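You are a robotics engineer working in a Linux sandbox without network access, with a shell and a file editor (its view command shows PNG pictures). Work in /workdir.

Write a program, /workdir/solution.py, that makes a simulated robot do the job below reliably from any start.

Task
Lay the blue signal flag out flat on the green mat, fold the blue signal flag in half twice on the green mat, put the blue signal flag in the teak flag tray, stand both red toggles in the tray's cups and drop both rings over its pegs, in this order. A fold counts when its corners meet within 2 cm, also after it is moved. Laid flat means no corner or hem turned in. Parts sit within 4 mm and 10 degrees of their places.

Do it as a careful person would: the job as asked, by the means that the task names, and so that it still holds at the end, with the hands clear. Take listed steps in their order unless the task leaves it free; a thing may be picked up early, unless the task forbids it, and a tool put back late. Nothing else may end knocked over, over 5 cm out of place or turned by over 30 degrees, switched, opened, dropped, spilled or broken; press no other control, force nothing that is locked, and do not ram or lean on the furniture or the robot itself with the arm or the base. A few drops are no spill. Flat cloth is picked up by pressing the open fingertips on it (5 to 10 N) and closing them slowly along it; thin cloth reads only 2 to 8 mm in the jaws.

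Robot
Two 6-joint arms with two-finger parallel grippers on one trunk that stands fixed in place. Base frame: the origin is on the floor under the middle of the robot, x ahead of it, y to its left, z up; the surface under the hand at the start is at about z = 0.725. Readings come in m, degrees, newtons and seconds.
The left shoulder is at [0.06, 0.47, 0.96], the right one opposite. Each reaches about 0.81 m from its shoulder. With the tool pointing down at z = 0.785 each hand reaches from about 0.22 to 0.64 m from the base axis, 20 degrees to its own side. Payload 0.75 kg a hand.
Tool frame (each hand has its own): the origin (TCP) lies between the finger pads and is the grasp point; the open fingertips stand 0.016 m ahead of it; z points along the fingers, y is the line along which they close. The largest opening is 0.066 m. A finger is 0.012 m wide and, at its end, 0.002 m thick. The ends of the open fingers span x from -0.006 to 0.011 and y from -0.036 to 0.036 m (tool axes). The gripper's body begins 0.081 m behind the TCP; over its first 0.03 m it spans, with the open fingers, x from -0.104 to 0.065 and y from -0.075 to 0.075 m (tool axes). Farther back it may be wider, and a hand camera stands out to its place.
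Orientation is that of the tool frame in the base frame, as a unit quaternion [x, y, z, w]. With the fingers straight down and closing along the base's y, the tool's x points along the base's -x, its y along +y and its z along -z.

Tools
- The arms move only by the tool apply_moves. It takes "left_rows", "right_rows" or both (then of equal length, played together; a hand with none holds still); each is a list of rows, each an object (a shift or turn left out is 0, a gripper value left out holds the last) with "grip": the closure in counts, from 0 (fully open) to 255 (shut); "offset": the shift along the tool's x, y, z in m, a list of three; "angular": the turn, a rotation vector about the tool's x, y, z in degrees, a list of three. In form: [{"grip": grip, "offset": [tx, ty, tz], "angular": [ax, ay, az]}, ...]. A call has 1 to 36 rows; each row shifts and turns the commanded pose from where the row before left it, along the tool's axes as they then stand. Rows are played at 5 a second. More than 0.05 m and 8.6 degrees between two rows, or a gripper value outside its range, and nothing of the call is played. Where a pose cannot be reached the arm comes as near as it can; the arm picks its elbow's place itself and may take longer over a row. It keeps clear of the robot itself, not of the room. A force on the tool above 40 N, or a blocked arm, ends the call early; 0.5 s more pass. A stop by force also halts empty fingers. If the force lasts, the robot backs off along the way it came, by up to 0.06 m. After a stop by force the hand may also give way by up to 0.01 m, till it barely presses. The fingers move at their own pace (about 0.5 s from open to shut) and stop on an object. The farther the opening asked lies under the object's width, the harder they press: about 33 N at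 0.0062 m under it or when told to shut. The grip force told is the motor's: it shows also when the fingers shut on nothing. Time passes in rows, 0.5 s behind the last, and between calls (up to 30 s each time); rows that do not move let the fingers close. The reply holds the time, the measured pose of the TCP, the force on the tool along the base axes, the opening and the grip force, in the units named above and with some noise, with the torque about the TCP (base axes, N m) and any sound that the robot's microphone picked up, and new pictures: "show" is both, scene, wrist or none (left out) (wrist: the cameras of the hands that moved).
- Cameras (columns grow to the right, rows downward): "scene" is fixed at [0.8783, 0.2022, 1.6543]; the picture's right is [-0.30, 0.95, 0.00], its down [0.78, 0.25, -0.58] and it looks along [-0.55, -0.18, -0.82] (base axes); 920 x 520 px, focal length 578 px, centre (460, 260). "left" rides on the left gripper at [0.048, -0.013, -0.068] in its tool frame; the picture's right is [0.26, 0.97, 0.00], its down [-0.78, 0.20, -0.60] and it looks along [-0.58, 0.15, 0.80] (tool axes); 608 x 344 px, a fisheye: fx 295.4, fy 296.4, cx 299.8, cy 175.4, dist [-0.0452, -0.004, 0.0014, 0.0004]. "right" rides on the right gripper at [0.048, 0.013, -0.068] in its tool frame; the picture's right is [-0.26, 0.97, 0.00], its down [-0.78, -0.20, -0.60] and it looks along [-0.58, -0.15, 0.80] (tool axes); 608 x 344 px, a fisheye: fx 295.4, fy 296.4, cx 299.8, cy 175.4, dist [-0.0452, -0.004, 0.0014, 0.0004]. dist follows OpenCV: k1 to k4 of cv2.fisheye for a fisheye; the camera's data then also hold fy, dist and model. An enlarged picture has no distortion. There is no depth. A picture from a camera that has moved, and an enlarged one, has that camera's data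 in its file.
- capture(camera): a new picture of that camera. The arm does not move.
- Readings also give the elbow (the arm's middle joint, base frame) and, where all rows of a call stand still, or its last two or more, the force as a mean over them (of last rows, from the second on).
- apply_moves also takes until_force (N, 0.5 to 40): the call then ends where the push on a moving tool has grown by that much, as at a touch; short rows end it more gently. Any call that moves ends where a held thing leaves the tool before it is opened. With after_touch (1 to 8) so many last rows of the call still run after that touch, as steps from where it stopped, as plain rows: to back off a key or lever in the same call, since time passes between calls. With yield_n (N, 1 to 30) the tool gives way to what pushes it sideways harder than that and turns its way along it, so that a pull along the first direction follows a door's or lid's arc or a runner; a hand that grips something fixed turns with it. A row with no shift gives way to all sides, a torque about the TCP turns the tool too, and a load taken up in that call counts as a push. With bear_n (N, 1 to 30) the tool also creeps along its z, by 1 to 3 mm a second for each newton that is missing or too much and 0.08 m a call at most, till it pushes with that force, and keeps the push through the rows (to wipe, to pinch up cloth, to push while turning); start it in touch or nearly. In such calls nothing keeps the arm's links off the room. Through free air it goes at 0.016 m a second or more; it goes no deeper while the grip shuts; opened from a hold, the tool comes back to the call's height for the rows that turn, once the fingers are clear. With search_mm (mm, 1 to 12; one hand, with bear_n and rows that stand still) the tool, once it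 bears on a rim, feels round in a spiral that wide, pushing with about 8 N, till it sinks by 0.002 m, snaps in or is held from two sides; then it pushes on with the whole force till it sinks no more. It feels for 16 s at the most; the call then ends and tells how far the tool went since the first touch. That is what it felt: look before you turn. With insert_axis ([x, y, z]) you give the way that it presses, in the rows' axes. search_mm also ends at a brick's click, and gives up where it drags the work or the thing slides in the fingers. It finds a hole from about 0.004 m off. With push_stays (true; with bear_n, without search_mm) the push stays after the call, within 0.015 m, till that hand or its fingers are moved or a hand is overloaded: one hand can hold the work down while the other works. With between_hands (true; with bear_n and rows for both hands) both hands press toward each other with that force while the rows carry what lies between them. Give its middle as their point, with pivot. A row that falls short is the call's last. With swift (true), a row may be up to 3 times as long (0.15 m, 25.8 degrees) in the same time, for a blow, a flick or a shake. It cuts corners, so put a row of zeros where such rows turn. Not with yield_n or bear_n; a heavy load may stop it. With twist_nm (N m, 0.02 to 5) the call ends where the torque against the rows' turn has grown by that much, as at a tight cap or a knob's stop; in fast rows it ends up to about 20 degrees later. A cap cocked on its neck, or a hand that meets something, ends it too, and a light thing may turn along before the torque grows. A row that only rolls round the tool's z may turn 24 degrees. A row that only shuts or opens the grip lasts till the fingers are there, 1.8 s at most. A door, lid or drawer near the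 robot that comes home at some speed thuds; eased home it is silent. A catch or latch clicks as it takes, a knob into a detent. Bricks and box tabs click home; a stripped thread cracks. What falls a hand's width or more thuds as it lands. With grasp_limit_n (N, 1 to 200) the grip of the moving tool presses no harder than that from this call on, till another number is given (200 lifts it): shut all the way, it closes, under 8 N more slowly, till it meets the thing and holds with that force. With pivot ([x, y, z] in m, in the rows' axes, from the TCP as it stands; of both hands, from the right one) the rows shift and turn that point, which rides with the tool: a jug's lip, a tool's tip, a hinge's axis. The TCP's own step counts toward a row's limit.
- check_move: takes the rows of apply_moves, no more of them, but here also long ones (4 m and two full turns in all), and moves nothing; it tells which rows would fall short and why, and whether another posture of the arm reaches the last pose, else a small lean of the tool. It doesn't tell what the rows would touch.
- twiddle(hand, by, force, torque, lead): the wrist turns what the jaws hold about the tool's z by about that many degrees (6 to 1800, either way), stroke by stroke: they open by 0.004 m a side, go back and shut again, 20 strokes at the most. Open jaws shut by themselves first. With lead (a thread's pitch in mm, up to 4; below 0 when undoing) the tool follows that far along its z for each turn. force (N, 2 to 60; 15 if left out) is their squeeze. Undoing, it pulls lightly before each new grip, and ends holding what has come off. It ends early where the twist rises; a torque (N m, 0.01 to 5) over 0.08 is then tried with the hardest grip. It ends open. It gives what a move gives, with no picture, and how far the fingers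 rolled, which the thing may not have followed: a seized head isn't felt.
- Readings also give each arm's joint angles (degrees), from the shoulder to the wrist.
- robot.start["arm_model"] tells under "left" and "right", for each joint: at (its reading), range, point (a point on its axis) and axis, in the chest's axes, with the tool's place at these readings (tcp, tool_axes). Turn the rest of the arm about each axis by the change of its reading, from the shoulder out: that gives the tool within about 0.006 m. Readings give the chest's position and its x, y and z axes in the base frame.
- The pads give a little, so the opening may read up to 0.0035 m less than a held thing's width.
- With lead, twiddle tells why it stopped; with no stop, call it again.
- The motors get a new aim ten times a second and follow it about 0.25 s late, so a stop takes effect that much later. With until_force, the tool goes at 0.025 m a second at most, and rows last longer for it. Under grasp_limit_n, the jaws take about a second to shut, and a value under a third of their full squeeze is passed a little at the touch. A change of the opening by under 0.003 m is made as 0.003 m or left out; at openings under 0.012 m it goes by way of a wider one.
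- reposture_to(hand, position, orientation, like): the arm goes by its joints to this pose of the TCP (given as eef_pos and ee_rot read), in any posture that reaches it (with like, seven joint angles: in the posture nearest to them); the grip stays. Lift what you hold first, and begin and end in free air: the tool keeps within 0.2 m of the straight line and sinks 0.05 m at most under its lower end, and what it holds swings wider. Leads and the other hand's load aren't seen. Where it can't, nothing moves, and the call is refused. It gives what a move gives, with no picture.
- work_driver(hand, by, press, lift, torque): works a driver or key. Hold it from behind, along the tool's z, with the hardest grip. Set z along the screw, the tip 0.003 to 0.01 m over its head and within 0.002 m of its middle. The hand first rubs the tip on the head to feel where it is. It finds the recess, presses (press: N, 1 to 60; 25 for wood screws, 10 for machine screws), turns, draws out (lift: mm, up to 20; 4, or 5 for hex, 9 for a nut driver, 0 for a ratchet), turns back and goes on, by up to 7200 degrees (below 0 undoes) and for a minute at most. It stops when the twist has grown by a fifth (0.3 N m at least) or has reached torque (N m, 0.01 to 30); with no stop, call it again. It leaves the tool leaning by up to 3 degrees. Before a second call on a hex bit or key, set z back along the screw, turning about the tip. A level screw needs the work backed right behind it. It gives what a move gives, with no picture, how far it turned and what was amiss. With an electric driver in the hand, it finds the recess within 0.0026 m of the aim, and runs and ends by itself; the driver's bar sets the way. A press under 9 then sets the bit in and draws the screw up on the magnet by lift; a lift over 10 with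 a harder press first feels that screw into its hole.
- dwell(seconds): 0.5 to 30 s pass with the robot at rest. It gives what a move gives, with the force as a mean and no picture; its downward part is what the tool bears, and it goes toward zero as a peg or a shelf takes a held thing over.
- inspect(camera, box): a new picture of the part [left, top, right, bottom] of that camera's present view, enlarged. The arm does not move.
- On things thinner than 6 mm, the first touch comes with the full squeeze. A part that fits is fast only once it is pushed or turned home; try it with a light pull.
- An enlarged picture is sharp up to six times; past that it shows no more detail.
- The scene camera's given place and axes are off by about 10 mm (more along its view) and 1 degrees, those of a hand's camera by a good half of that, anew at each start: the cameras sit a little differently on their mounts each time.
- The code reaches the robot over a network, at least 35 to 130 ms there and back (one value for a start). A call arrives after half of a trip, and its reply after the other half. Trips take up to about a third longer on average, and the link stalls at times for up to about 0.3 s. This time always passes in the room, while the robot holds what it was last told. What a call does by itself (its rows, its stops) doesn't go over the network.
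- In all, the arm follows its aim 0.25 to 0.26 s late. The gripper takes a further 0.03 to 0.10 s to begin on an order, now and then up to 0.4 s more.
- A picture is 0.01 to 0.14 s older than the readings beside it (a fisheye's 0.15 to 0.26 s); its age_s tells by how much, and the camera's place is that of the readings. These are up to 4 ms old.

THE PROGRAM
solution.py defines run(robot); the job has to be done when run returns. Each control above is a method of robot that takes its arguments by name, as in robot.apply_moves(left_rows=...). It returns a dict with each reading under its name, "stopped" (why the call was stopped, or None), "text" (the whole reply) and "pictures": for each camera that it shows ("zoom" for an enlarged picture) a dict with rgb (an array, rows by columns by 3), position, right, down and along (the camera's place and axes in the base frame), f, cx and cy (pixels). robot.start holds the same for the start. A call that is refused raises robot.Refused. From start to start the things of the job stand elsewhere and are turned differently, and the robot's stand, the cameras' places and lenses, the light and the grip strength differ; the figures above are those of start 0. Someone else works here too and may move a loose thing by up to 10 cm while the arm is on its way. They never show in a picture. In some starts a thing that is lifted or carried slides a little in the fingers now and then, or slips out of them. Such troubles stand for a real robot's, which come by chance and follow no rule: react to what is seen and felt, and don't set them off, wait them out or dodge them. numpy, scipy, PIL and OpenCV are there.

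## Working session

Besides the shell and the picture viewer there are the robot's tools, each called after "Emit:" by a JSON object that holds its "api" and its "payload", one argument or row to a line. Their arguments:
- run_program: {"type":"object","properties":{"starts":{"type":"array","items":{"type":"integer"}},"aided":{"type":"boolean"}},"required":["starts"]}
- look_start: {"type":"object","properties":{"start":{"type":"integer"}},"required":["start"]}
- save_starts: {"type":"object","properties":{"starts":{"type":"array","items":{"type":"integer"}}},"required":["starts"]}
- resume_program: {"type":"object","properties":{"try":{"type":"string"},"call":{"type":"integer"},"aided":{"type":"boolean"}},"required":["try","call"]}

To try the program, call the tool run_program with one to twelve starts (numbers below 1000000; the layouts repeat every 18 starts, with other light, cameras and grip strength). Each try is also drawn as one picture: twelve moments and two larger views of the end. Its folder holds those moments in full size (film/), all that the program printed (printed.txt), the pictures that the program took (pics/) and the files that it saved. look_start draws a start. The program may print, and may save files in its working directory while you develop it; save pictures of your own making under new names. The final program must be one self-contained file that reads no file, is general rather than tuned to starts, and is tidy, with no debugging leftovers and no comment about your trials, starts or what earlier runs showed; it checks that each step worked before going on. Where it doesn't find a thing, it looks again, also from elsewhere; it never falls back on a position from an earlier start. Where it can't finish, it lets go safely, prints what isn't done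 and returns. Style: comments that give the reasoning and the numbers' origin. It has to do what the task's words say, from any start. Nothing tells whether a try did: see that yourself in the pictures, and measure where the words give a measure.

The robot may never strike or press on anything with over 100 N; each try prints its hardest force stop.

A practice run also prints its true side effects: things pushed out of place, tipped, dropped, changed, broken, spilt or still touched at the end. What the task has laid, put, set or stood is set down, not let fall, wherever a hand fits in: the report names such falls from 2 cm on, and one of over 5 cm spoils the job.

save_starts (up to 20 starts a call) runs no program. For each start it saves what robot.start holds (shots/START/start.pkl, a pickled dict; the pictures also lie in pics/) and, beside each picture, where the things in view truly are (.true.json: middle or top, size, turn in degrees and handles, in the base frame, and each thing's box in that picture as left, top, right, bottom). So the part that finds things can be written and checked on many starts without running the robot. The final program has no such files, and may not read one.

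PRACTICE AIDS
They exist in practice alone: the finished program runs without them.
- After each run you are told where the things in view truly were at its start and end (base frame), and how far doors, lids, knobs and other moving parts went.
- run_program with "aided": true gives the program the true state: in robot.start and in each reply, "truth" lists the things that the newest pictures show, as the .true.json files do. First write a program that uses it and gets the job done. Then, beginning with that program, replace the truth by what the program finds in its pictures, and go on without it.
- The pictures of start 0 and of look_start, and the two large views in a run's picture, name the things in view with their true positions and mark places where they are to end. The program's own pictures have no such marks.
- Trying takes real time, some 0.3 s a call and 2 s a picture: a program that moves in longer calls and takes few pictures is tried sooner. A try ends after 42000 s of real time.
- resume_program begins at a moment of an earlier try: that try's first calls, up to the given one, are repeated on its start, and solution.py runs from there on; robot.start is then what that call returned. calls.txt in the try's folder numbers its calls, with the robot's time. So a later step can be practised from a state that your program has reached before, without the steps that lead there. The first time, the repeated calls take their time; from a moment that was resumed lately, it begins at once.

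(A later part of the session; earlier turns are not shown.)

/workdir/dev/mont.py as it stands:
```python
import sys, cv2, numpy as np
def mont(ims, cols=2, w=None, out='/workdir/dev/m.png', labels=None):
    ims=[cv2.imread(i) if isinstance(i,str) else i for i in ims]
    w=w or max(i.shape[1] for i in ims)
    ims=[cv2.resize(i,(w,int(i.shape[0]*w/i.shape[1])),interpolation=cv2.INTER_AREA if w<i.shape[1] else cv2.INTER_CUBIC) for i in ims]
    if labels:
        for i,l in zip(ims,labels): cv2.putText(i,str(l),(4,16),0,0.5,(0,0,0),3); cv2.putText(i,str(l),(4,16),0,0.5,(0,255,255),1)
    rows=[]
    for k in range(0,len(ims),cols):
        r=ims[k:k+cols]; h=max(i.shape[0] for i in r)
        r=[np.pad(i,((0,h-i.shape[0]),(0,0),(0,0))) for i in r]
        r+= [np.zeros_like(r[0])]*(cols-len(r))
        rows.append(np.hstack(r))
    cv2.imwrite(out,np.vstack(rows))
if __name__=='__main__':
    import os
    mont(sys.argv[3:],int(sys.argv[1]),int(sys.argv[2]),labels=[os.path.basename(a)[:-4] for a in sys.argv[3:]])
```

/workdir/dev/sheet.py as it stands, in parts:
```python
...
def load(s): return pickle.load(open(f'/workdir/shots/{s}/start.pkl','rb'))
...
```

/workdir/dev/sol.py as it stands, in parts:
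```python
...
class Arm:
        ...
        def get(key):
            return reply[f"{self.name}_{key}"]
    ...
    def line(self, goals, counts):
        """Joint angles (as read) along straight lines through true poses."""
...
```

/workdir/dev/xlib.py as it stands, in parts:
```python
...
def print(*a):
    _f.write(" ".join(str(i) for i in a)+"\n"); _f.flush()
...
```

```bash
cd /workdir; for s in 0 18 36 54 72 90 108 126 144 162 180 198; do echo == $s; grep -E 'FLAT|GAPS (fold1top|fold1laid|FOLD1|fold2top|FOLD2)' runs/007_start$s/log.txt | cut -c4-150; grep  '^shut' runs/007_start$s/log.txt | sed 's/.*F/F/' | tr '\n' ' '; echo; done; python3 dev/mont.py 4 480 $(for s in 0 18 36 54 72 90 108 126 144 162 180 198; do echo runs/007_start$s/s03_fold1.jpg; done)
```

```text
== 0
flag FLAT [[0.267, 0.192, 0.725], [0.266, -0.184, 0.735], [0.566, -0.184, 0.725], [0.564, 0.169, 0.737]] open 0.99 top 0.749
GAPS fold1top 03 [ 34. -12.  -4.] 12 [ 21.  -4. -18.] 01 [   1. -367.    0.] 32 [ -12. -359.  -14.]
GAPS fold1laid 03 [ 3. -3.  3.] 12 [21.  2.  0.] 01 [  -6. -374.   -6.] 32 [  12. -369.   -9.]
GAPS FOLD1 03 [ 2. -4.  6.] 12 [20.  1.  0.] 01 [  -5. -372.   -6.] 32 [  13. -367.  -12.]
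GAPS fold2top 03 [ 43. -16.  22.] 12 [91. 17. 37.] 01 [ -7. -90.   0.] 32 [ 41. -57.  15.]
GAPS FOLD2 03 [ 60. -27.  -5.] 12 [100.  19.   0.] 01 [-10. -83.   7.] 32 [ 30. -37.  12.]
F [-1.   0.7 10.8] w 0.0017 33.0  F [-1.5 -1.2 14.2] w 0.0017 33.1  F [ 5.8 -2.6 -5.4] w 0.0198 0.1  F [-0.6  0.   7.9] w 0.0017 29.9  
== 18
flag FLAT [[0.278, 0.18, 0.725], [0.269, -0.177, 0.737], [0.538, -0.19, 0.725], [0.57, 0.174, 0.736]] open 0.91 top 0.739
GAPS fold1top 03 [53.  7.  5.] 12 [40.  3. -8.] 01 [ -11. -343.   12.] 32 [ -24. -347.   -1.]
GAPS fold1laid 03 [41. 13. 10.] 12 [ 9. 11.  0.] 01 [   2. -353.    2.] 32 [ -30. -355.   -8.]
GAPS FOLD1 03 [41. 12.  7.] 12 [ 9. 11. -3.] 01 [   2. -353.    3.] 32 [ -30. -354.   -7.]
GAPS fold2top 03 [25. 37. -1.] 12 [ 16. -11.   9.] 01 [ -8. -17.   1.] 32 [-17. -65.  11.]
GAPS FOLD2 03 [16. 13. 12.] 12 [   8. -110.    1.] 01 [-7. -8. -2.] 32 [ -15. -131.  -13.]
F [-0.7 -1.7 11.2] w 0.0021 2.6  F [-2.1 -1.3 12.6] w 0.0018 24.6  F [ 1.5 -0.2 -1. ] w 0.02 0.2  F [ 1.8  4.2 16.8] w 0.0022 9.7  
== 36
flag FLAT [[0.27, 0.196, 0.725], [0.268, -0.177, 0.737], [0.565, -0.184, 0.725], [0.568, 0.19, 0.736]] open 1.0 top 0.74
GAPS fold1top 03 [ 64. -18. -14.] 12 [ 50. -25.  -9.] 01 [   4. -319.   -8.] 32 [ -10. -326.   -3.]
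GAPS fold1laid 03 [ 63. -18.  18.] 12 [92.  1. 13.] 01 [ -16. -302.    0.] 32 [  13. -283.   -5.]
GAPS FOLD1 03 [ 55. -23.  22.] 12 [ 79. -40.   9.] 01 [ -26. -309.    0.] 32 [  -2. -326.  -13.]
GAPS fold2top 03 [13. 47. 13.] 12 [ 68. -14. -57.] 01 [-38.  -1.  35.] 32 [ 17. -62. -35.]
GAPS FOLD2 03 [31.  0. 18.] 12 [ 72. -11. -20.] 01 [-37. -51.  12.] 32 [  4. -62. -26.]
F [ 1.4 -0.7 14.4] w 0.0017 32.5  F [-1.3 -0.6 10.4] w 0.0017 31.7  F [-0.7 -0.5  0.6] w 0.0197 0.0  F [-0.3 -1.3 10.4] w 0.002 31.4  
== 54
flag FLAT [[0.27, 0.185, 0.725], [0.269, -0.18, 0.736], [0.56, -0.189, 0.725], [0.566, 0.185, 0.736]] open 0.98 top 0.746
GAPS fold1top 03 [ 39. -18.  -2.] 12 [ 37. -10.  -8.] 01 [  -6. -362.    3.] 32 [  -8. -354.   -3.]
GAPS fold1laid 03 [11. -4. 19.] 12 [13.  1.  0.] 01 [   2. -375.  -15.] 32 [   4. -370.  -34.]
GAPS FOLD1 03 [ 5. -6. 22.] 12 [11.  1.  0.] 01 [   5. -374.  -15.] 32 [  11. -367.  -37.]
GAPS fold2top 03 [ 2. 24.  5.] 12 [ 39. -32.  35.] 01 [  0. -25.   4.] 32 [ 37. -81.  34.]
GAPS FOLD2 03 [ 6. 75. 12.] 12 [ 28. -39.   0.] 01 [-24. -22.   0.] 32 [  -2. -136.  -12.]
F [-0.6 -0.3  8.6] w 0.0019 7.5  F [ 0.2  1.  12.4] w 0.0033 4.5  F [ 6.3 -2.6 -6.4] w 0.02 0.0  F [ 1.5  2.  12.9] w 0.0026 9.5  
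== 72
flag FLAT [[0.268, 0.194, 0.725], [0.269, -0.172, 0.736], [0.567, -0.172, 0.725], [0.565, 0.182, 0.737]] open 0.97 top 0.75
GAPS fold1top 03 [ 55. -38.   4.] 12 [258.   5. -16.] 01 [-125. -282.  -14.] 32 [  78. -239.  -34.]
GAPS fold1laid 03 [  9. -37.  13.] 12 [258.   1. -12.] 01 [-148. -256.   10.] 32 [ 101. -218.  -15.]
GAPS FOLD1 03 [ 12. -39.   4.] 12 [258.   1. -12.] 01 [-146. -257.    9.] 32 [ 100. -217.   -7.]
GAPS fold2top 03 [ 13. -38.   4.] 12 [258.   1. -12.] 01 [-145. -257.    9.] 32 [ 100. -218.   -7.]
GAPS FOLD2 03 [ 13. -38.   4.] 12 [258.   1. -12.] 01 [-145. -257.    9.] 32 [ 100. -218.   -7.]
F [ 0.3  0.9 11.2] w 0.0015 32.1  F [-2.8 -1.5  8. ] w 0.0 23.6  F [ 4.4  0.7 -4.7] w 0.0198 0.1  F [1.2 0.9 1. ] w 0.0 25.1  
== 90
flag FLAT [[0.275, 0.199, 0.725], [0.27, -0.171, 0.737], [0.567, -0.164, 0.725], [0.554, 0.138, 0.736]] open 0.91 top 0.766
GAPS fold1top 03 [ 51. -42.  11.] 12 [38.  7. 11.] 01 [  14. -295.   -5.] 32 [   1. -246.   -5.]
GAPS fold1laid 03 [ 12. -16.   5.] 12 [ 32. -18.   1.] 01 [ -13. -244.   -2.] 32 [   7. -246.   -6.]
GAPS FOLD1 03 [ 8. -7.  8.] 12 [ 20. -39.   0.] 01 [ -21. -265.   -2.] 32 [  -9. -297.  -10.]
GAPS fold2top 03 [ 0. 16. -3.] 12 [ 44. -44.  -4.] 01 [-21. -27.  20.] 32 [ 23. -87.  19.]
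GAPS FOLD2 03 [-1. 15.  8.] 12 [ 43. -83.  -3.] 01 [-37. -14.   1.] 32 [   7. -112.  -10.]
F [-0.8  0.1 11.5] w 0.0016 28.7  F [-1.6 -0.4 12.8] w 0.0016 29.0  F [-1.6 -1.  -0.7] w 0.0198 0.1  F [ 1.7  2.5 17.3] w 0.0026 7.2  
== 108
flag FLAT [[0.272, 0.186, 0.725], [0.267, -0.182, 0.735], [0.564, -0.181, 0.725], [0.558, 0.163, 0.738]] open 0.94 top 0.754
GAPS fold1top 03 [ 52. -16.  -6.] 12 [ 31. -19.  -5.] 01 [  -1. -354.   -2.] 32 [ -22. -357.   -1.]
GAPS fold1laid 03 [13. -4.  7.] 12 [ 7. -5. -2.] 01 [   2. -369.   -1.] 32 [  -4. -370.  -10.]
GAPS FOLD1 03 [11. -6. 12.] 12 [ 7. -4. -2.] 01 [   1. -368.   -3.] 32 [  -3. -366.  -17.]
GAPS fold2top 03 [110. -21.  58.] 12 [111.  30.  39.] 01 [  6. -93.  -1.] 32 [  7. -42. -20.]
GAPS FOLD2 03 [132. -31.  10.] 12 [99. 24.  0.] 01 [  26. -110.   -1.] 32 [ -7. -55. -11.]
F [ 2.5 -2.5 16.7] w 0.0015 29.8  F [-1.1 -0.1  9.4] w 0.0018 29.8  F [ 7.3 -1.5 -6.2] w 0.0198 0.1  F [-1.1 -0.5  8.5] w 0.0018 23.6  
== 126
flag FLAT [[0.27, 0.188, 0.725], [0.267, -0.183, 0.735], [0.553, -0.193, 0.725], [0.568, 0.18, 0.736]] open 0.97 top 0.741
GAPS fold1top 03 [ 59. -19.   1.] 12 [ 30. -18.   8.] 01 [ -10. -351.  -11.] 32 [ -39. -350.   -4.]
GAPS fold1laid 03 [55. -3.  7.] 12 [ 3. -4.  0.] 01 [  33. -362.    0.] 32 [ -19. -363.   -7.]
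GAPS FOLD1 03 [51. -3.  8.] 12 [ 1. -4.  1.] 01 [  31. -364.    0.] 32 [ -19. -365.   -7.]
GAPS fold2top 03 [17. -2.  5.] 12 [ 27. -14.  12.] 01 [  9. -68.  19.] 32 [ 19. -80.  26.]
GAPS FOLD2 03 [27. -5.  2.] 12 [ 38. -22.  -1.] 01 [ 29. -63.   9.] 32 [ 40. -80.   6.]
F [ 1.1 -0.2 16. ] w 0.0016 22.0  F [ 1.2  2.8 13. ] w 0.0016 18.6  F [ 7.1 -3.7 -6.4] w 0.02 0.1  F [-1.1 -0.3 13.8] w 0.002 23.5  
== 144
flag FLAT [[0.275, 0.198, 0.725], [0.268, -0.171, 0.741], [0.555, -0.183, 0.725], [0.56, 0.191, 0.739]] open 0.97 top 0.743
GAPS fold1top 03 [ 69. -24.  -7.] 12 [50.  1.  2.] 01 [  -2. -332.    2.] 32 [ -21. -307.   11.]
GAPS fold1laid 03 [ 86. -10.   8.] 12 [ 26. -13.   0.] 01 [  34. -333.    0.] 32 [ -26. -336.   -8.]
GAPS FOLD1 03 [ 81. -11.  10.] 12 [33. -9.  0.] 01 [  32. -338.    0.] 32 [ -16. -336.  -10.]
GAPS fold2top 03 [29. 24. 12.] 12 [ 32. -11.  10.] 01 [ 17. -21.  11.] 32 [ 20. -56.   9.]
GAPS FOLD2 03 [ 28.  27. -19.] 12 [ 45. -87.   5.] 01 [ 28.  -1. -23.] 32 [  45. -115.    1.]
F [-3.8  3.1 10.5] w 0.0018 25.7  F [-3.5 -1.  11.5] w 0.0018 26.5  F [-2.2  0.9 -1.1] w 0.0198 0.1  F [-1.1 -0.9 11.2] w 0.0022 16.3  
== 162
flag FLAT [[0.271, 0.199, 0.725], [0.277, -0.175, 0.736], [0.562, -0.179, 0.725], [0.566, 0.195, 0.736]] open 0.97 top 0.745
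GAPS fold1top 03 [ 47. -15.  -6.] 12 [34. -8. 15.] 01 [  34. -352.    0.] 32 [  21. -345.   21.]
GAPS fold1laid 03 [  1. -15.  16.] 12 [-6. -2. -1.] 01 [  -7. -375.   -2.] 32 [ -14. -362.  -19.]
GAPS FOLD1 03 [  1. -15.  16.] 12 [-5. -4. -1.] 01 [  -7. -374.   -2.] 32 [ -13. -363.  -19.]
GAPS fold2top 03 [ 9. 18. 16.] 12 [  5. -31.   6.] 01 [-14.  -8.   2.] 32 [-18. -57.  -8.]
GAPS FOLD2 03 [ 1. 16. 21.] 12 [  4. -83.  -4.] 01 [-20.  12.  -2.] 32 [-17. -87. -27.]
F [ 1.3 -0.3 14.3] w 0.0026 3.8  F [ 0.4  0.1 13.4] w 0.002 9.7  F [ 5.6 -2.7 -5.8] w 0.0198 0.1  F [-1.6 -2.4 14.2] w 0.0024 8.6  
== 180
flag FLAT [[0.268, 0.182, 0.725], [0.275, -0.175, 0.736], [0.528, -0.173, 0.725], [0.561, 0.174, 0.738]] open 0.87 top 0.749
GAPS fold1top 03 [ 54. -23.  -2.] 12 [48.  3. 19.] 01 [  -2. -351.   12.] 32 [  -8. -325.   33.]
GAPS fold1laid 03 [  8. -23.  25.] 12 [1. 9. 3.] 01 [ -31. -367.   -2.] 32 [ -38. -335.  -24.]
GAPS FOLD1 03 [ 10. -23.  24.] 12 [ 2. 10.  2.] 01 [ -31. -367.   -2.] 32 [ -39. -334.  -24.]
GAPS fold2top 03 [14. 27. 17.] 12 [ 46. -43.  38.] 01 [-19.   0.  -5.] 32 [ 13. -70.  16.]
GAPS FOLD2 03 [ 3.  3. 16.] 12 [ 37. -98.   0.] 01 [-22.   1.  -9.] 32 [  12. -100.  -25.]
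F [-0.4  1.4 11.1] w 0.0019 22.5  F [-3.3 -2.2  9.9] w 0.0019 23.8  F [ 1.4 -0.9 -2.4] w 0.0197 0.1  F [0.5 1.4 7. ] w 0.0019 24.5  
== 198
flag FLAT [[0.266, 0.182, 0.725], [0.269, -0.171, 0.739], [0.534, -0.177, 0.725], [0.561, 0.169, 0.737]] open 0.89 top 0.755
GAPS fold1top 03 [ 52. -17.   3.] 12 [26. -6. -3.] 01 [ -20. -342.   12.] 32 [ -46. -331.    6.]
GAPS fold1laid 03 [ 5.  9. 19.] 12 [19.  7. -1.] 01 [ -43. -343.    6.] 32 [ -29. -345.  -14.]
GAPS FOLD1 03 [-2.  5. 26.] 12 [19.  8.  0.] 01 [ -44. -346.    5.] 32 [ -23. -343.  -21.]
GAPS fold2top 03 [17. -1.  0.] 12 [39.  4. 19.] 01 [ 38. -55.  10.] 32 [ 60. -50.  29.]
GAPS FOLD2 03 [19. -5. 15.] 12 [ 22. -97.  -5.] 01 [ 28. -44.  -2.] 32 [  31. -136.  -22.]
F [ 2.9  0.1 12.2] w 0.0018 18.3  F [-0.8 -1.  15.9] w 0.002 7.6  F [ 2.2 -1.4 -2.1] w 0.0198 0.2  F [ 1.   2.3 19.5] w 0.002 10.4  
```

View /workdir/dev/m.png

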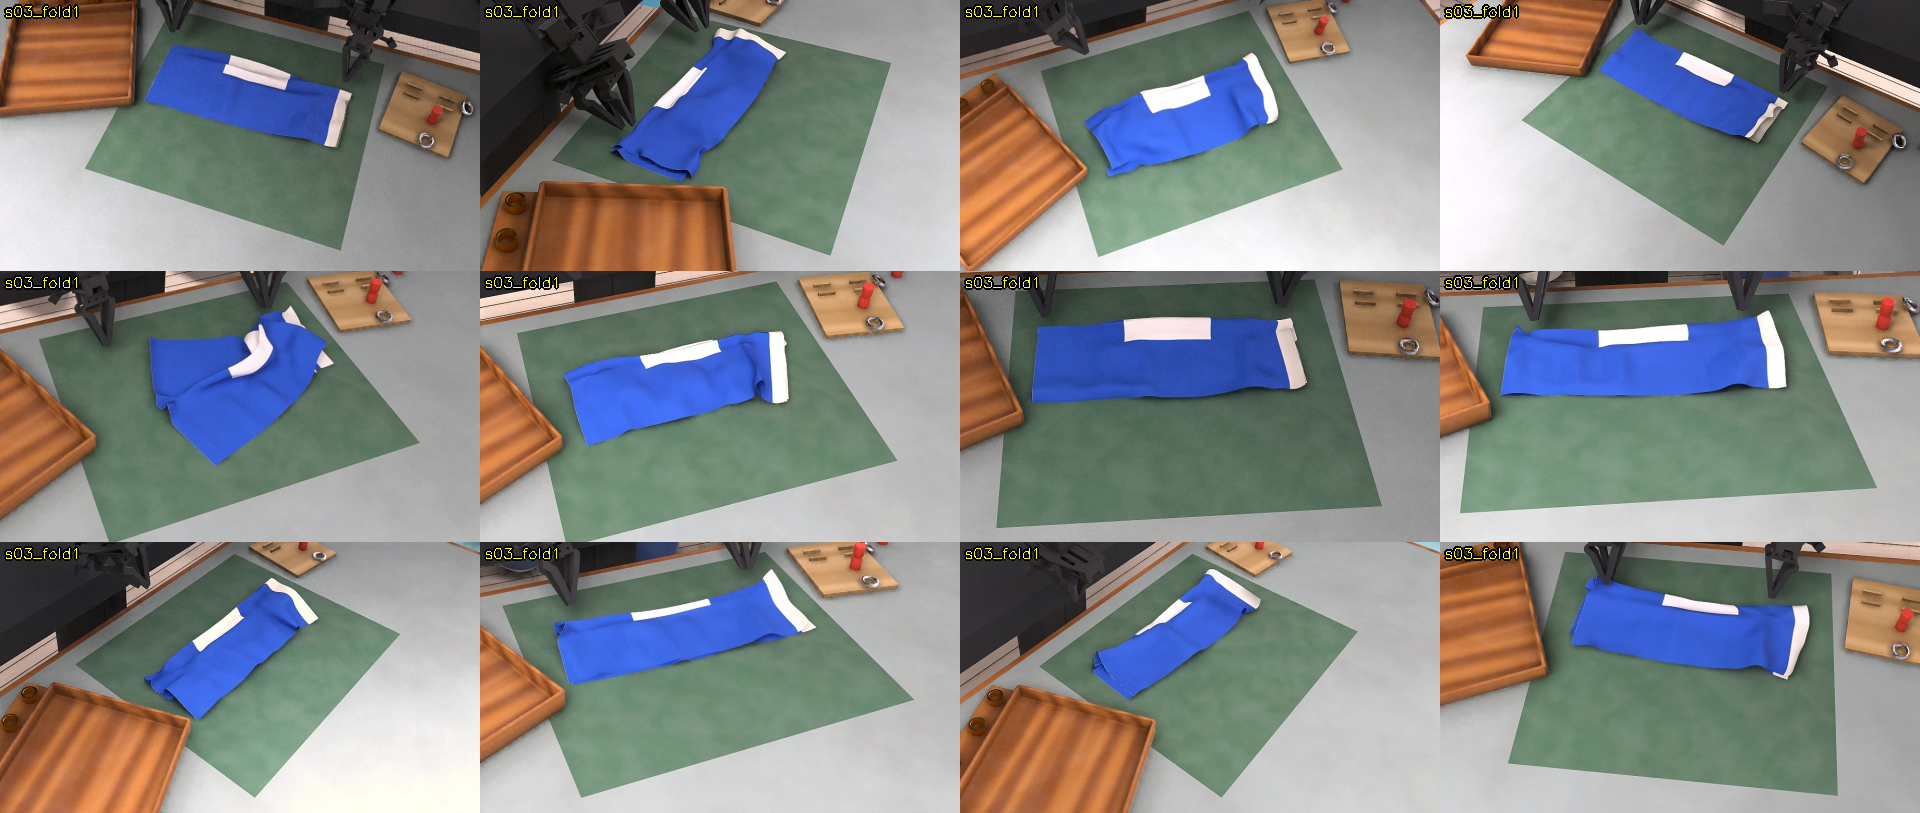

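```bash
cd /workdir && python3 dev/mont.py 3 620 $(for s in 0 54 108 162; do echo runs/007_start$s/s04*.jpg runs/007_start$s/s05*.jpg runs/007_start$s/s06*.jpg; done); cat runs/007_start108/log.txt | cut -c1-170
```

```text
V 6 mat [0.4201 0.0063 0.0084] [0.0051 0.0013]
above    l t24.5 tip [0.4023 0.1052 0.7568] err [ 4.  -4.9  1.8] F [-3.5  3.8  2.6] w 0.066 0.1 
above    r t24.5 tip [ 0.3926 -0.0873  0.7527] err [ 0.1  1.2 -2.3] F [1.3 1.8 2. ] w 0.066 0.1 
down     l t25.9 tip [0.404  0.1029 0.7325] err [ 5.7 -7.1  5.5] F [ 0.5 -0.8  1.1] w 0.066 0.1 
down     r t25.9 tip [ 0.3927 -0.0869  0.7287] err [0.1 1.6 1.7] F [-1.3 -1.3  1.2] w 0.066 0.1 
bear     l t27.3 tip [0.4054 0.1039 0.7283] err [ 7.  -6.2  3.3] F [-2.3  1.8  0.9] w 0.066 0.0 
bear     r t27.3 tip [ 0.3929 -0.0877  0.7276] err [0.4 0.8 2.6] F [2.9 0.1 8.6] w 0.0658 0.1 
insets 0.01686212882950718 0.020775499810588117
drag     l t29.6 tip [0.3955 0.1751 0.7269] err [ 0.5 -2.3 -1.5] F [ 4.3 -4.3  1.3] w 0.066 0.1 
drag     r t29.6 tip [ 0.3925 -0.1638  0.7266] err [-2.5 -2.8 -1. ] F [4.1 4.9 5.5] w 0.066 0.0 
   flag  [[0.268, 0.192, 0.725], [0.266, -0.186, 0.733], [0.566, -0.179, 0.725], [0.559, 0.157, 0.74]] open 0.98 top 0.758
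drag     l t30.4 tip [0.3956 0.1755 0.7268] err [ 0.6 -1.9 -0.1] F [ 2.6 -4.3  3.7] w 0.066 0.1 
drag     r t30.4 tip [ 0.394  -0.1628  0.7268] err [-1.  -1.9  0.2] F [-4.5 -3.8  5.8] w 0.066 0.0 
   flag  [[0.277, 0.193, 0.725], [0.268, -0.182, 0.737], [0.564, -0.179, 0.725], [0.559, 0.158, 0.739]] open 0.94 top 0.758
up       l t31.8 tip [0.3999 0.1717 0.7878] err [ 4.3 -3.8  1. ] F [ 1.7 -1.2 -3. ] w 0.066 0.0 
up       r t31.8 tip [ 0.3919 -0.1661  0.7856] err [-2.1 -3.3 -1.1] F [ 2.4  0.1 -2.4] w 0.066 0.1 
   flag FLAT [[0.272, 0.186, 0.725], [0.267, -0.182, 0.735], [0.564, -0.181, 0.725], [0.558, 0.163, 0.738]] open 0.94 top 0.754
above    l t33.6 tip [0.4247 0.1541 0.7564] err [ 4.6 -1.7  1.4] F [ 0.2 -0.2  1.4] w 0.066 0.0 
above    r t33.6 tip [ 0.4224 -0.1575  0.7539] err [ 1.9  2.7 -1.1] F [-3.6 -3.1  1.8] w 0.066 0.0 
down     l t34.8 tip [0.4194 0.1544 0.7274] err [-0.7 -1.4  0.4] F [ 2.  -0.4  1.9] w 0.066 0.0 
down     r t34.8 tip [ 0.4228 -0.1571  0.7296] err [2.3 3.1 2.6] F [1.3 0.5 1.5] w 0.066 0.1 
bear     l t36.0 tip [0.4194 0.1543 0.7262] err [-0.7 -1.5  1.2] F [ 5.  -3.4 16.7] w 0.0658 0.1 
bear     r t36.0 tip [ 0.422  -0.1579  0.7261] err [1.4 2.3 1.1] F [0.2 0.4 9.6] w 0.066 0.1 
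shut     l t39.6 tip [0.4173 0.154  0.7263] err  F [ 2.5 -2.5 16.7] w 0.0015 29.8 
shut     r t39.6 tip [ 0.4214 -0.1574  0.726 ] err  F [-1.1 -0.1  9.4] w 0.0018 29.8 
   flag shut [[0.311, 0.189, 0.725], [0.306, -0.187, 0.735], [0.521, -0.192, 0.725], [0.518, 0.182, 0.739]] open 0.74 top 0.754
   GAPS shut 03 [207.  -7.  14.] 12 [215.  -5. -10.] 01 [  -5. -376.   10.] 32 [   3. -374.  -14.]
lift     l t42.7 tip [0.4188 0.158  0.8897] err [-1.3  2.2 -5.3] F [-0.2 -0.6 -3.1] w 0.0015 30.1 
lift     r t42.7 tip [ 0.4204 -0.1628  0.8913] err [-0.2 -2.6 -3.7] F [ 0.2 -1.1 -3.5] w 0.0018 29.8 
   flag fold1top [[0.394, 0.181, 0.788], [0.393, -0.173, 0.786], [0.424, -0.192, 0.781], [0.446, 0.165, 0.782]] open 0.11 top 0.909
   GAPS fold1top 03 [ 52. -16.  -6.] 12 [ 31. -19.  -5.] 01 [  -1. -354.   -2.] 32 [ -22. -357.   -1.]
   flag fold1touch [[0.424, 0.186, 0.73], [0.433, -0.175, 0.725], [0.462, -0.186, 0.726], [0.471, 0.164, 0.725]] open 0.14 top 0.851
   GAPS fold1touch 03 [ 47. -22.  -5.] 12 [ 29. -11.   1.] 01 [   9. -361.   -5.] 32 [  -9. -350.    1.]
laid     l t48.9 tip [0.3327 0.1537 0.743 ] err [ 4.5 -2.   6. ] F [ 1.2 -1.4  2.1] w 0.0018 29.5 
laid     r t48.9 tip [ 0.3326 -0.164   0.7403] err [ 4.  -3.7  3.3] F [2.4 0.9 1.4] w 0.0018 29.4 
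   flag fold1laid [[0.423, 0.181, 0.728], [0.425, -0.188, 0.727], [0.432, -0.193, 0.725], [0.436, 0.177, 0.735]] open 0.41 top 0.759
   GAPS fold1laid 03 [13. -4.  7.] 12 [ 7. -5. -2.] 01 [   2. -369.   -1.] 32 [  -4. -370.  -10.]
   flag FOLD1 [[0.423, 0.181, 0.73], [0.424, -0.187, 0.727], [0.431, -0.191, 0.725], [0.434, 0.175, 0.742]] open 0.44 top 0.746
   GAPS FOLD1 03 [11. -6. 12.] 12 [ 7. -4. -2.] 01 [   1. -368.   -3.] 32 [  -3. -366.  -17.]
above    r t56.6 tip [ 0.3634 -0.0024  0.7693] err [ 1.8  1.8 -0.7] F [0.6 1.8 0.9] w 0.066 0.2 
down     r t58.0 tip [ 0.362  -0.0037  0.7304] err [0.4 0.6 0.4] F [-4.9 -6.4  1.8] w 0.066 0.2 
bear     r t59.3 tip [ 0.3609 -0.0054  0.7277] err [-0.7 -1.1  2.7] F [-2.9 -3.8  7.4] w 0.066 0.1 
shut     l t66.5 tip [0.3048 0.171  0.7623] err  F [ 7.3 -1.5 -6.2] w 0.0198 0.1 
shut     r t66.5 tip [ 0.36   -0.0062  0.7271] err  F [-1.1 -0.5  8.5] w 0.0018 23.6 
   flag shut2 [[0.411, 0.151, 0.733], [0.425, -0.177, 0.727], [0.44, -0.176, 0.725], [0.421, 0.146, 0.742]] open 0.39 top 0.758
   GAPS shut2 03 [10. -5.  9.] 12 [15.  1. -2.] 01 [  14. -328.   -6.] 32 [  19. -322.  -17.]
lift     r t70.1 tip [ 0.36   -0.0051  0.9385] err [-1.6 -0.9 -6.5] F [-0.6 -0.7 -4.1] w 0.0018 23.6 
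   flag fold2top [[0.309, 0.049, 0.726], [0.315, -0.044, 0.725], [0.426, -0.014, 0.764], [0.419, 0.028, 0.784]] open 0.14 top 0.949
   GAPS fold2top 03 [110. -21.  58.] 12 [111.  30.  39.] 01 [  6. -93.  -1.] 32 [  7. -42. -20.]
   flag fold2touch [[0.321, 0.098, 0.725], [0.306, 0.007, 0.731], [0.405, 0.024, 0.725], [0.416, 0.094, 0.732]] open 0.16 top 0.869
   GAPS fold2touch 03 [95. -4.  7.] 12 [99. 17. -6.] 01 [-15. -91.   6.] 32 [-11. -70.  -7.]
laid     r t77.0 tip [ 0.3612 -0.1134  0.7513] err [-0.1  2.8 10.3] F [1.6 1.2 0.9] w 0.0018 22.9 
   flag fold2laid [[0.294, 0.067, 0.725], [0.321, -0.043, 0.725], [0.419, -0.019, 0.725], [0.427, 0.035, 0.738]] open 0.23 top 0.78
   GAPS fold2laid 03 [133. -32.  13.] 12 [98. 24.  0.] 01 [  27. -110.    0.] 32 [ -8. -54. -13.]
   flag FOLD2 [[0.295, 0.067, 0.726], [0.321, -0.043, 0.725], [0.42, -0.019, 0.725], [0.427, 0.036, 0.736]] open 0.23 top 0.78
   GAPS FOLD2 03 [132. -31.  10.] 12 [99. 24.  0.] 01 [  26. -110.   -1.] 32 [ -7. -55. -11.]
```

View /workdir/dev/m.png

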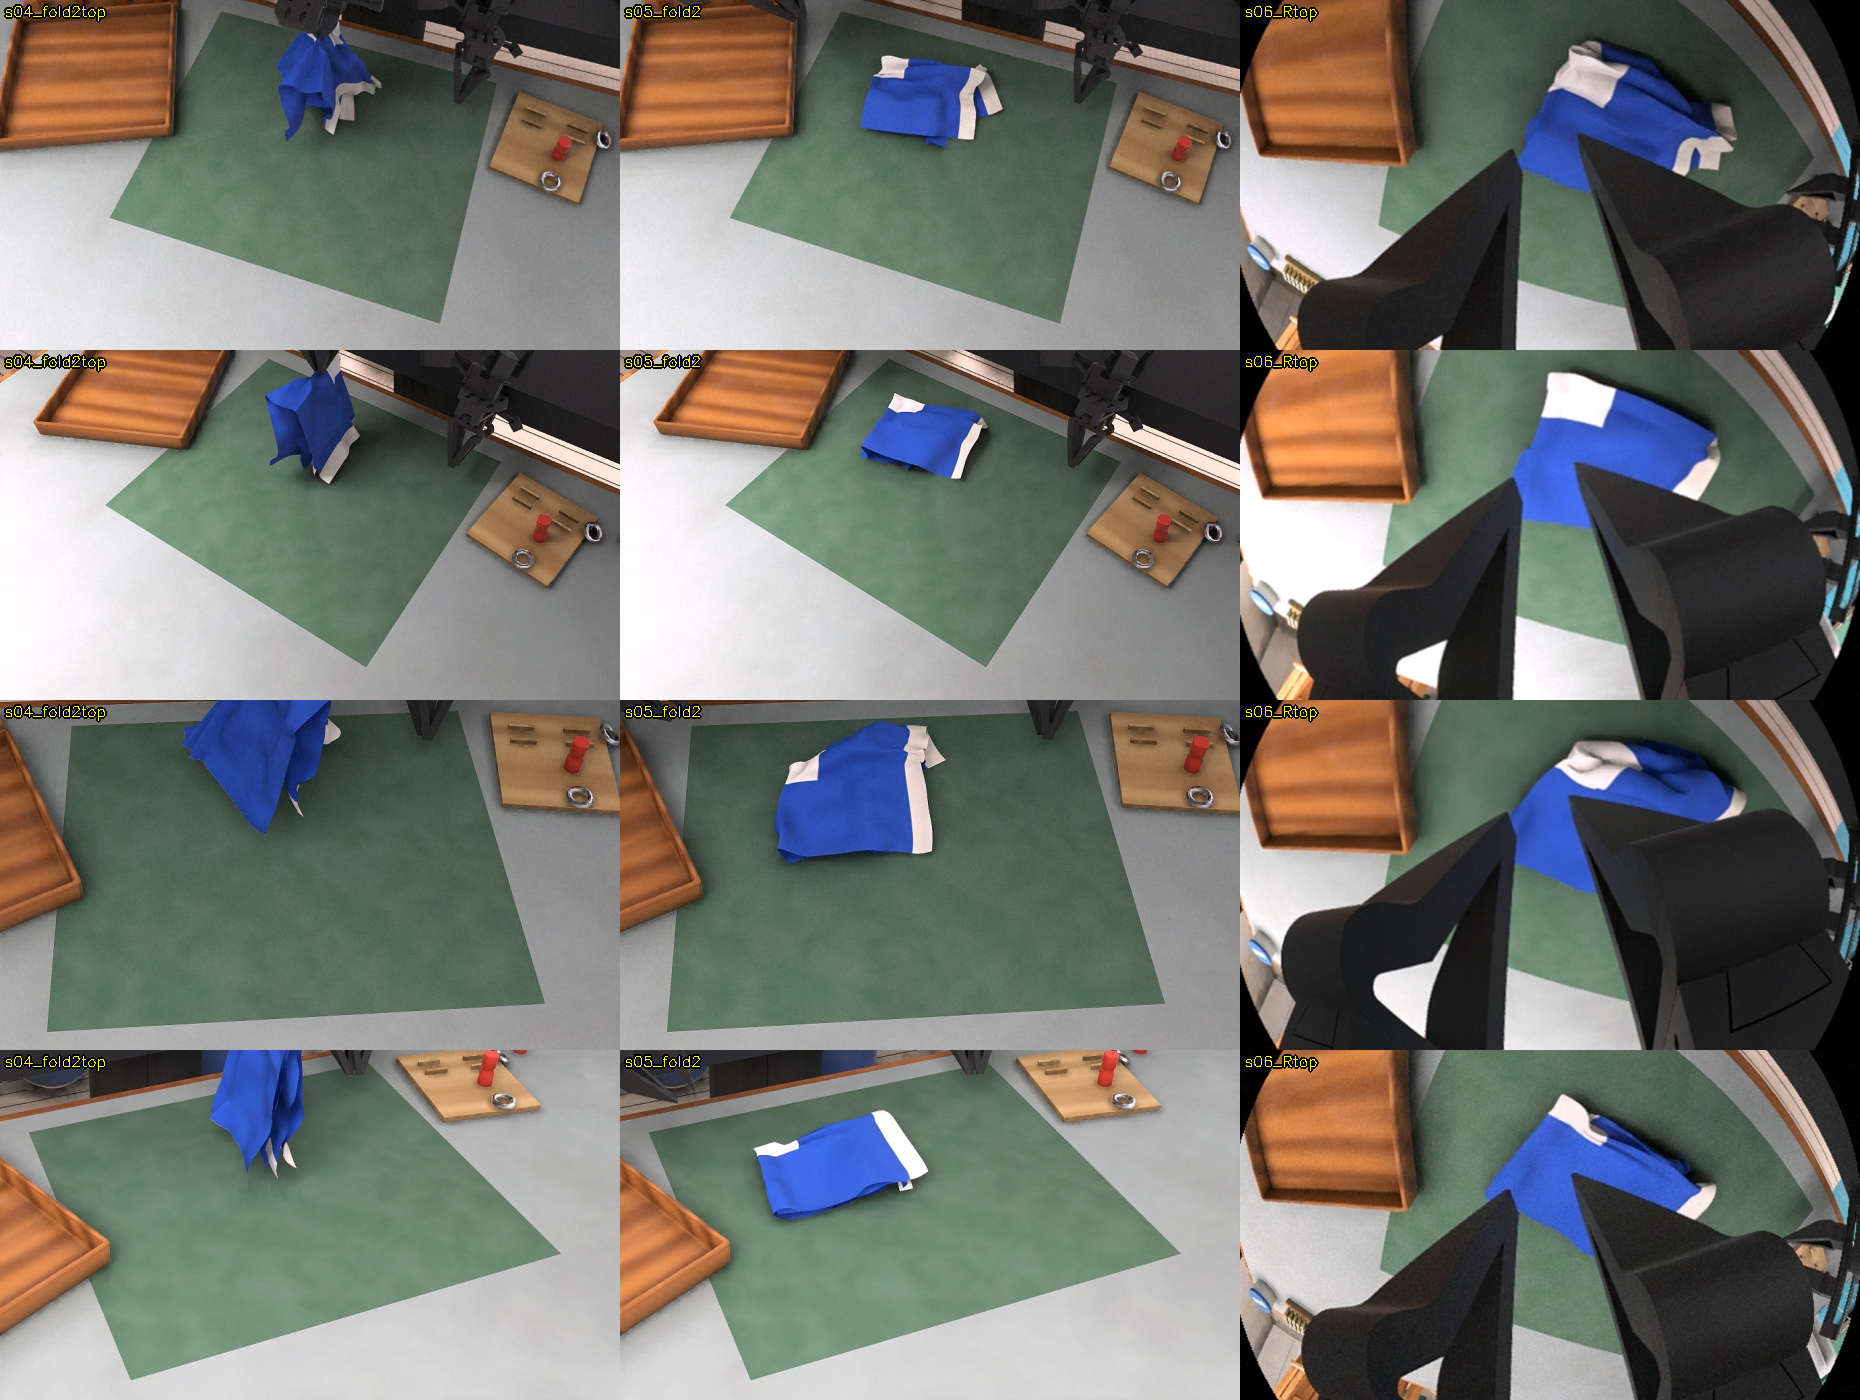

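```bash
cd /workdir && for s in 18 54 162 198 0 36; do echo == $s; grep -E '^(bear|shut|lift|laid)' runs/007_start$s/log.txt | tail -n +3 | sed 's/err.*F/F/' | cut -c1-110; done; sed -n 1,60p runs/007_start54/calls.txt | cut -c1-200 | sed -n 14,30p
```

```text
== 18
bear     l t36.3 tip [0.4271 0.127  0.7263] F [-0.3  0.4 11.5] w 0.0658 0.0 
bear     r t36.3 tip [ 0.4118 -0.1307  0.7262] F [0.6 0.2 8.4] w 0.0659 0.1 
shut     l t42.1 tip [0.4265 0.1267 0.7262] F [-0.7 -1.7 11.2] w 0.0021 2.6 
shut     r t42.1 tip [ 0.412  -0.1308  0.726 ] F [-2.1 -1.3 12.6] w 0.0018 24.6 
lift     l t44.7 tip [0.4265 0.1283 0.8599] F [-0.2  0.1 -3.7] w 0.002 2.7 
lift     r t44.7 tip [ 0.41   -0.1334  0.8578] F [-0.3 -0.6 -3.7] w 0.0018 25.1 
laid     l t49.8 tip [0.3394 0.1346 0.7443] F [ 0.7 -0.9  2.8] w 0.002 2.5 
laid     r t49.8 tip [ 0.3227 -0.1252  0.7443] F [1.7 1.  1.2] w 0.0018 24.9 
bear     r t62.7 tip [ 0.3464 -0.0007  0.7275] F [ 1.8  3.8 13.5] w 0.0659 0.1 
shut     l t68.5 tip [0.2984 0.3957 0.9367] F [ 1.5 -0.2 -1. ] w 0.02 0.2 
shut     r t68.5 tip [ 0.3462 -0.0013  0.7271] F [ 1.8  4.2 16.8] w 0.0022 9.7 
lift     r t71.8 tip [ 0.3457 -0.001   0.9024] F [-0.5 -0.5 -3.9] w 0.0022 9.9 
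laid     r t78.0 tip [ 0.3426 -0.1064  0.7507] F [1.6 1.5 1.9] w 0.0022 10.0 
== 54
bear     l t34.3 tip [0.4244 0.1665 0.7261] F [ 1.6 -2.3  4.9] w 0.05 0.0 
bear     r t34.3 tip [ 0.4208 -0.1621  0.7261] F [-1.1 -1.1  9.4] w 0.05 0.2 
shut     l t40.1 tip [0.4245 0.1673 0.7261] F [-0.6 -0.3  8.6] w 0.0019 7.5 
shut     r t40.1 tip [ 0.4203 -0.1618  0.726 ] F [ 0.2  1.  12.4] w 0.0033 4.5 
lift     l t42.8 tip [0.4236 0.1676 0.8729] F [-0.7  1.  -3.6] w 0.0019 7.7 
lift     r t42.8 tip [ 0.4214 -0.164   0.8722] F [-1.  -0.8 -3.9] w 0.0019 26.9 
laid     l t47.8 tip [0.3278 0.1692 0.7441] F [ 1.6 -1.3  1.2] w 0.0019 8.1 
laid     r t47.8 tip [ 0.3258 -0.1636  0.7442] F [1.4 1.4 2.3] w 0.0019 26.6 
bear     r t57.6 tip [ 0.3564 -0.0046  0.727 ] F [2.  4.2 9.5] w 0.0659 0.1 
shut     l t63.4 tip [0.3045 0.185  0.7629] F [ 6.3 -2.6 -6.4] w 0.02 0.0 
shut     r t63.4 tip [ 0.3563 -0.0057  0.7271] F [ 1.5  2.  12.9] w 0.0026 9.5 
lift     r t66.4 tip [ 0.3544 -0.0045  0.8905] F [-1.5 -1.1 -2.6] w 0.0026 9.0 
laid     r t72.5 tip [ 0.3582 -0.1115  0.7534] F [0.9 1.2 0.7] w 0.0026 8.1 
== 162
bear     l t35.9 tip [0.425  0.1479 0.7267] F [ 2.1 -0.2 11.5] w 0.066 0.2 
bear     r t35.9 tip [ 0.4266 -0.1244  0.7256] F [-1.9 -2.   9.4] w 0.066 0.1 
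shut     l t41.7 tip [0.4249 0.1476 0.7267] F [ 1.3 -0.3 14.3] w 0.0026 3.8 
shut     r t41.7 tip [ 0.4266 -0.1245  0.7254] F [ 0.4  0.1 13.4] w 0.002 9.7 
lift     l t44.0 tip [0.4242 0.151  0.8403] F [-1.4  0.2 -3.8] w 0.0018 26.9 
lift     r t44.0 tip [ 0.424  -0.1252  0.8397] F [-0.8 -1.  -3.6] w 0.002 9.5 
laid     l t49.2 tip [0.3347 0.145  0.7464] F [ 1.2 -0.9  1.2] w 0.0018 26.8 
laid     r t49.2 tip [ 0.3363 -0.1242  0.7447] F [1.9 1.2 1.6] w 0.002 9.4 
bear     r t59.6 tip [0.3634 0.0082 0.7267] F [-0.2 -1.5 12.6] w 0.0658 0.1 
shut     l t65.5 tip [0.303  0.1635 0.7665] F [ 5.6 -2.7 -5.8] w 0.0198 0.1 
shut     r t65.5 tip [0.3619 0.0087 0.7265] F [-1.6 -2.4 14.2] w 0.0024 8.6 
lift     r t68.7 tip [0.3633 0.0075 0.9046] F [-0.9 -1.1 -3.3] w 0.0022 9.1 
laid     r t75.3 tip [ 0.3573 -0.1041  0.733 ] F [1.  1.  2.2] w 0.0022 8.6 
== 198
bear     l t36.8 tip [0.4145 0.1259 0.7265] F [0.9 0.2 7.6] w 0.066 0.1 
bear     r t36.8 tip [ 0.4092 -0.1212  0.7263] F [-1.5 -1.6 15.1] w 0.066 0.0 
shut     l t42.6 tip [0.4145 0.1261 0.7263] F [ 2.9  0.1 12.2] w 0.0018 18.3 
shut     r t42.6 tip [ 0.4094 -0.1213  0.7262] F [-0.8 -1.  15.9] w 0.002 7.6 
lift     l t45.3 tip [0.4164 0.1276 0.8602] F [-0.2 -0.2 -3.1] w 0.0018 18.3 
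lift     r t45.3 tip [ 0.4057 -0.1237  0.8564] F [-0.5 -1.6 -3.5] w 0.0019 7.4 
laid     l t51.5 tip [0.3284 0.1275 0.7459] F [ 1.  -1.   1.5] w 0.0018 18.1 
laid     r t51.5 tip [ 0.3175 -0.118   0.7457] F [0.7 1.1 1.2] w 0.0019 7.1 
bear     r t64.4 tip [0.352  0.0011 0.7271] F [-0.3  0.4 17. ] w 0.0659 0.0 
shut     l t70.3 tip [0.2978 0.397  0.9363] F [ 2.2 -1.4 -2.1] w 0.0198 0.2 
shut     r t70.3 tip [0.3521 0.0005 0.7271] F [ 1.   2.3 19.5] w 0.002 10.4 
lift     r t73.3 tip [0.3492 0.001  0.8823] F [ 0.4  0.  -2.7] w 0.0019 9.9 
laid     r t79.5 tip [ 0.34   -0.1015  0.7538] F [-0.1  0.9  1.3] w 0.0019 10.2 
== 0
bear     l t34.8 tip [0.4209 0.1611 0.726 ] F [-1.2  1.2  5. ] w 0.0659 0.1 
bear     r t34.8 tip [ 0.4203 -0.1632  0.7251] F [-2.9 -1.9 13.1] w 0.0659 0.1 
shut     l t38.6 tip [0.4212 0.1615 0.7258] F [-1.   0.7 10.8] w 0.0017 33.0 
shut     r t38.6 tip [ 0.421  -0.1634  0.7249] F [-1.5 -1.2 14.2] w 0.0017 33.1 
lift     l t41.2 tip [0.4187 0.1626 0.8597] F [-0.5 -0.3 -3.4] w 0.0017 32.4 
lift     r t41.2 tip [ 0.4186 -0.1656  0.8584] F [-0.8 -1.1 -2.9] w 0.0017 33.0 
laid     l t46.0 tip [0.3325 0.1627 0.7431] F [ 1.  -1.5  1.6] w 0.0017 33.4 
laid     r t46.0 tip [ 0.3337 -0.1645  0.7445] F [1.1 2.6 1.7] w 0.0017 33.2 
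bear     r t56.6 tip [ 0.3685 -0.0036  0.7262] F [2.6 4.2 7.5] w 0.0655 0.0 
shut     l t59.2 tip [0.3046 0.1801 0.7621] F [ 5.8 -2.6 -5.4] w 0.0198 0.1 
shut     r t59.2 tip [ 0.3677 -0.0044  0.7261] F [-0.6  0.   7.9] w 0.0017 29.9 
lift     r t62.4 tip [ 0.366  -0.0027  0.9065] F [-0.2 -0.5 -2.4] w 0.0017 29.0 
laid     r t68.8 tip [ 0.3669 -0.109   0.7461] F [1.3 0.8 1.2] w 0.0017 29.6 
== 36
bear     l t35.2 tip [0.4207 0.1143 0.7289] F [ 1.8  0.1 13.9] w 0.0658 0.1 
bear     r t35.2 tip [ 0.4249 -0.0976  0.7293] F [-0.1 -1.1 10.2] w 0.0661 0.1 
shut     l t38.0 tip [0.4207 0.114  0.7289] F [ 1.4 -0.7 14.4] w 0.0017 32.5 
shut     r t38.0 tip [ 0.4247 -0.0977  0.729 ] F [-1.3 -0.6 10.4] w 0.0017 31.7 
lift     l t40.8 tip [0.4185 0.1173 0.8548] F [-0.1  0.  -3.8] w 0.0017 32.2 
lift     r t40.8 tip [ 0.4193 -0.1014  0.859 ] F [-0.8 -0.4 -3.8] w 0.0017 32.3 
laid     l t45.5 tip [0.3741 0.1151 0.7769] F [1.2 0.7 0.8] w 0.0017 32.0 
laid     r t45.5 tip [ 0.381  -0.0975  0.7815] F [1.3 1.4 0.8] w 0.0017 32.1 
bear     r t59.9 tip [0.3819 0.0146 0.7279] F [ 1.  -0.2  8.2] w 0.0658 0.6 
shut     l t67.7 tip [0.3046 0.4143 0.9344] F [-0.7 -0.5  0.6] w 0.0197 0.0 
shut     r t67.7 tip [0.3804 0.0155 0.7277] F [-0.3 -1.3 10.4] w 0.002 31.4 
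lift     r t71.3 tip [0.3821 0.0153 0.9449] F [-6.4 -9.8 -2.9] w 0.002 31.7 
laid     r t78.3 tip [ 0.3774 -0.088   0.7488] F [1.  1.  2.4] w 0.002 31.1 
14 29.8 s apply_moves
15 29.9 s inspect
16 30.7 s apply_moves
17 32.0 s apply_moves
18 33.1 s apply_moves
19 34.3 s apply_moves
20 40.1 s apply_moves
21 42.8 s apply_moves
22 42.8 s inspect
23 44.8 s apply_moves
24 47.8 s apply_moves
25 48.8 s apply_moves
26 49.8 s apply_moves
27 49.8 s inspect
28 50.6 s apply_moves
29 53.8 s apply_moves
30 55.1 s apply_moves
```

```bash
cd /workdir && python3 - <<'E'
import json,numpy as np,matplotlib
E
python3 - <<'E'
import json,numpy as np,cv2
ims=[]
for s in range(18):
    T=json.load(open(f'/workdir/shots/{s}/pics/000_scene.true.json'))['things']
    im=np.full((330,620,3),255,np.uint8)
    def P(p): return (int(310-p[1]*500),int(330-(p[0]-0.12)*500))
    def rect(c,sx,sy,yaw,col):
        a=np.radians(yaw);R=np.array([[np.cos(a),-np.sin(a)],[np.sin(a),np.cos(a)]])
        cv2.polylines(im,[np.array([P(c[:2]+R@[i*sx/2,j*sy/2]) for i,j in((-1,-1),(1,-1),(1,1),(-1,1))])],True,col,1)
    for t in T:
        n=t['name'];c=np.array(t.get('middle',t.get('top',[0,0,0])))
        if s==0: print({k:v for k,v in t.items() if k!='box'})
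        if n=='green mat': rect(c,0.38,0.46,0,(0,160,0)); rect(c,0.30,0.38,0,(255,200,200)); m=c
        if n=='blue signal flag': cv2.polylines(im,[np.array([P(p) for p in t['own_corners']])],True,(255,0,0),1)
        if n=='teak flag tray': rect(c,t['size'][0],t['size'][1],t['yaw'] if 'yaw' in t else t['turn'],(0,100,200))
        if n=='teak flag tray inside': rect(c,t['size'][0],t['size'][1],t['yaw'] if 'yaw' in t else t['turn'],(0,100,200))
        if n=='toggle board': rect(c,t['size'][0],t['size'][1],t['yaw'] if 'yaw' in t else t['turn'],(0,200,200))
        if n=='flag toggle': cv2.circle(im,P(c),5,(0,0,255),-1)
        if n=='halyard ring': cv2.circle(im,P(c),7,(90,90,90),2)
    cv2.line(im,P([0.2,1]),P([0.2,-1]),(0,0,0)); cv2.circle(im,P([0.13,.47]),3,(0,0,0));cv2.circle(im,P([0.13,-.47]),3,(0,0,0))
    cv2.putText(im,f'{s} mat {m[0]} {m[1]}',(5,20),0,0.6,(0,0,0),1); ims.append(im)
cv2.imwrite('/workdir/dev/layouts.png',np.vstack([np.hstack(ims[i:i+3]) for i in range(0,18,3)]))
E
```

```text
{'name': 'blue signal flag', 'centre': [0.416, 0.02, 0.732], 'corners': [[0.566, 0.097, 0.725], [0.277, 0.141, 0.725], [0.268, -0.113, 0.736], [0.568, -0.105, 0.725]], 'top_z': 0.755, 'own_corners': [[0.277, 0.141, 0.725], [0.268, -0.113, 0.736], [0.568, -0.105, 0.725], [0.572, 0.09, 0.727]], 'lies_open': 0.63}
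{'name': 'green mat', 'top': [0.415, 0.005, 0.725], 'size': [0.46, 0.38], 'yaw': -90.0}
{'name': 'teak flag tray inside', 'top': [0.408, -0.359, 0.731], 'size': [0.238, 0.223], 'yaw': -66.0}
{'name': 'teak flag tray', 'centre': [0.385, -0.369, 0.741], 'size': [0.25, 0.285, 0.032], 'yaw': -66.0, 'tilt': 0, 'foot_top_z': [0.725, 0.757]}
{'name': 'flag toggle', 'centre': [0.268, 0.445, 0.747], 'size': [0.018, 0.018, 0.045], 'yaw': 27.0, 'tilt': 0, 'foot_top_z': [0.725, 0.77]}
{'name': 'halyard ring', 'centre': [0.282, 0.4, 0.735], 'size': [0.03, 0.03, 0.007], 'yaw': -65.0, 'tilt': 32, 'foot_top_z': [0.721, 0.749]}
{'name': 'flag toggle', 'centre': [0.329, 0.341, 0.756], 'size': [0.018, 0.018, 0.045], 'yaw': -42.0, 'tilt': 0, 'foot_top_z': [0.734, 0.779]}
{'name': 'halyard ring', 'centre': [0.374, 0.336, 0.737], 'size': [0.03, 0.03, 0.007], 'yaw': -177.0, 'tilt': 0, 'foot_top_z': [0.734, 0.741]}
{'name': 'toggle board', 'centre': [0.314, 0.325, 0.733], 'size': [0.13, 0.14, 0.016], 'yaw': -98.0, 'tilt': 0, 'foot_top_z': [0.725, 0.741]}Traceback (most recent call last):
  File "<stdin>", line 1, in <module>
ModuleNotFoundError: No module named 'matplotlib'
```

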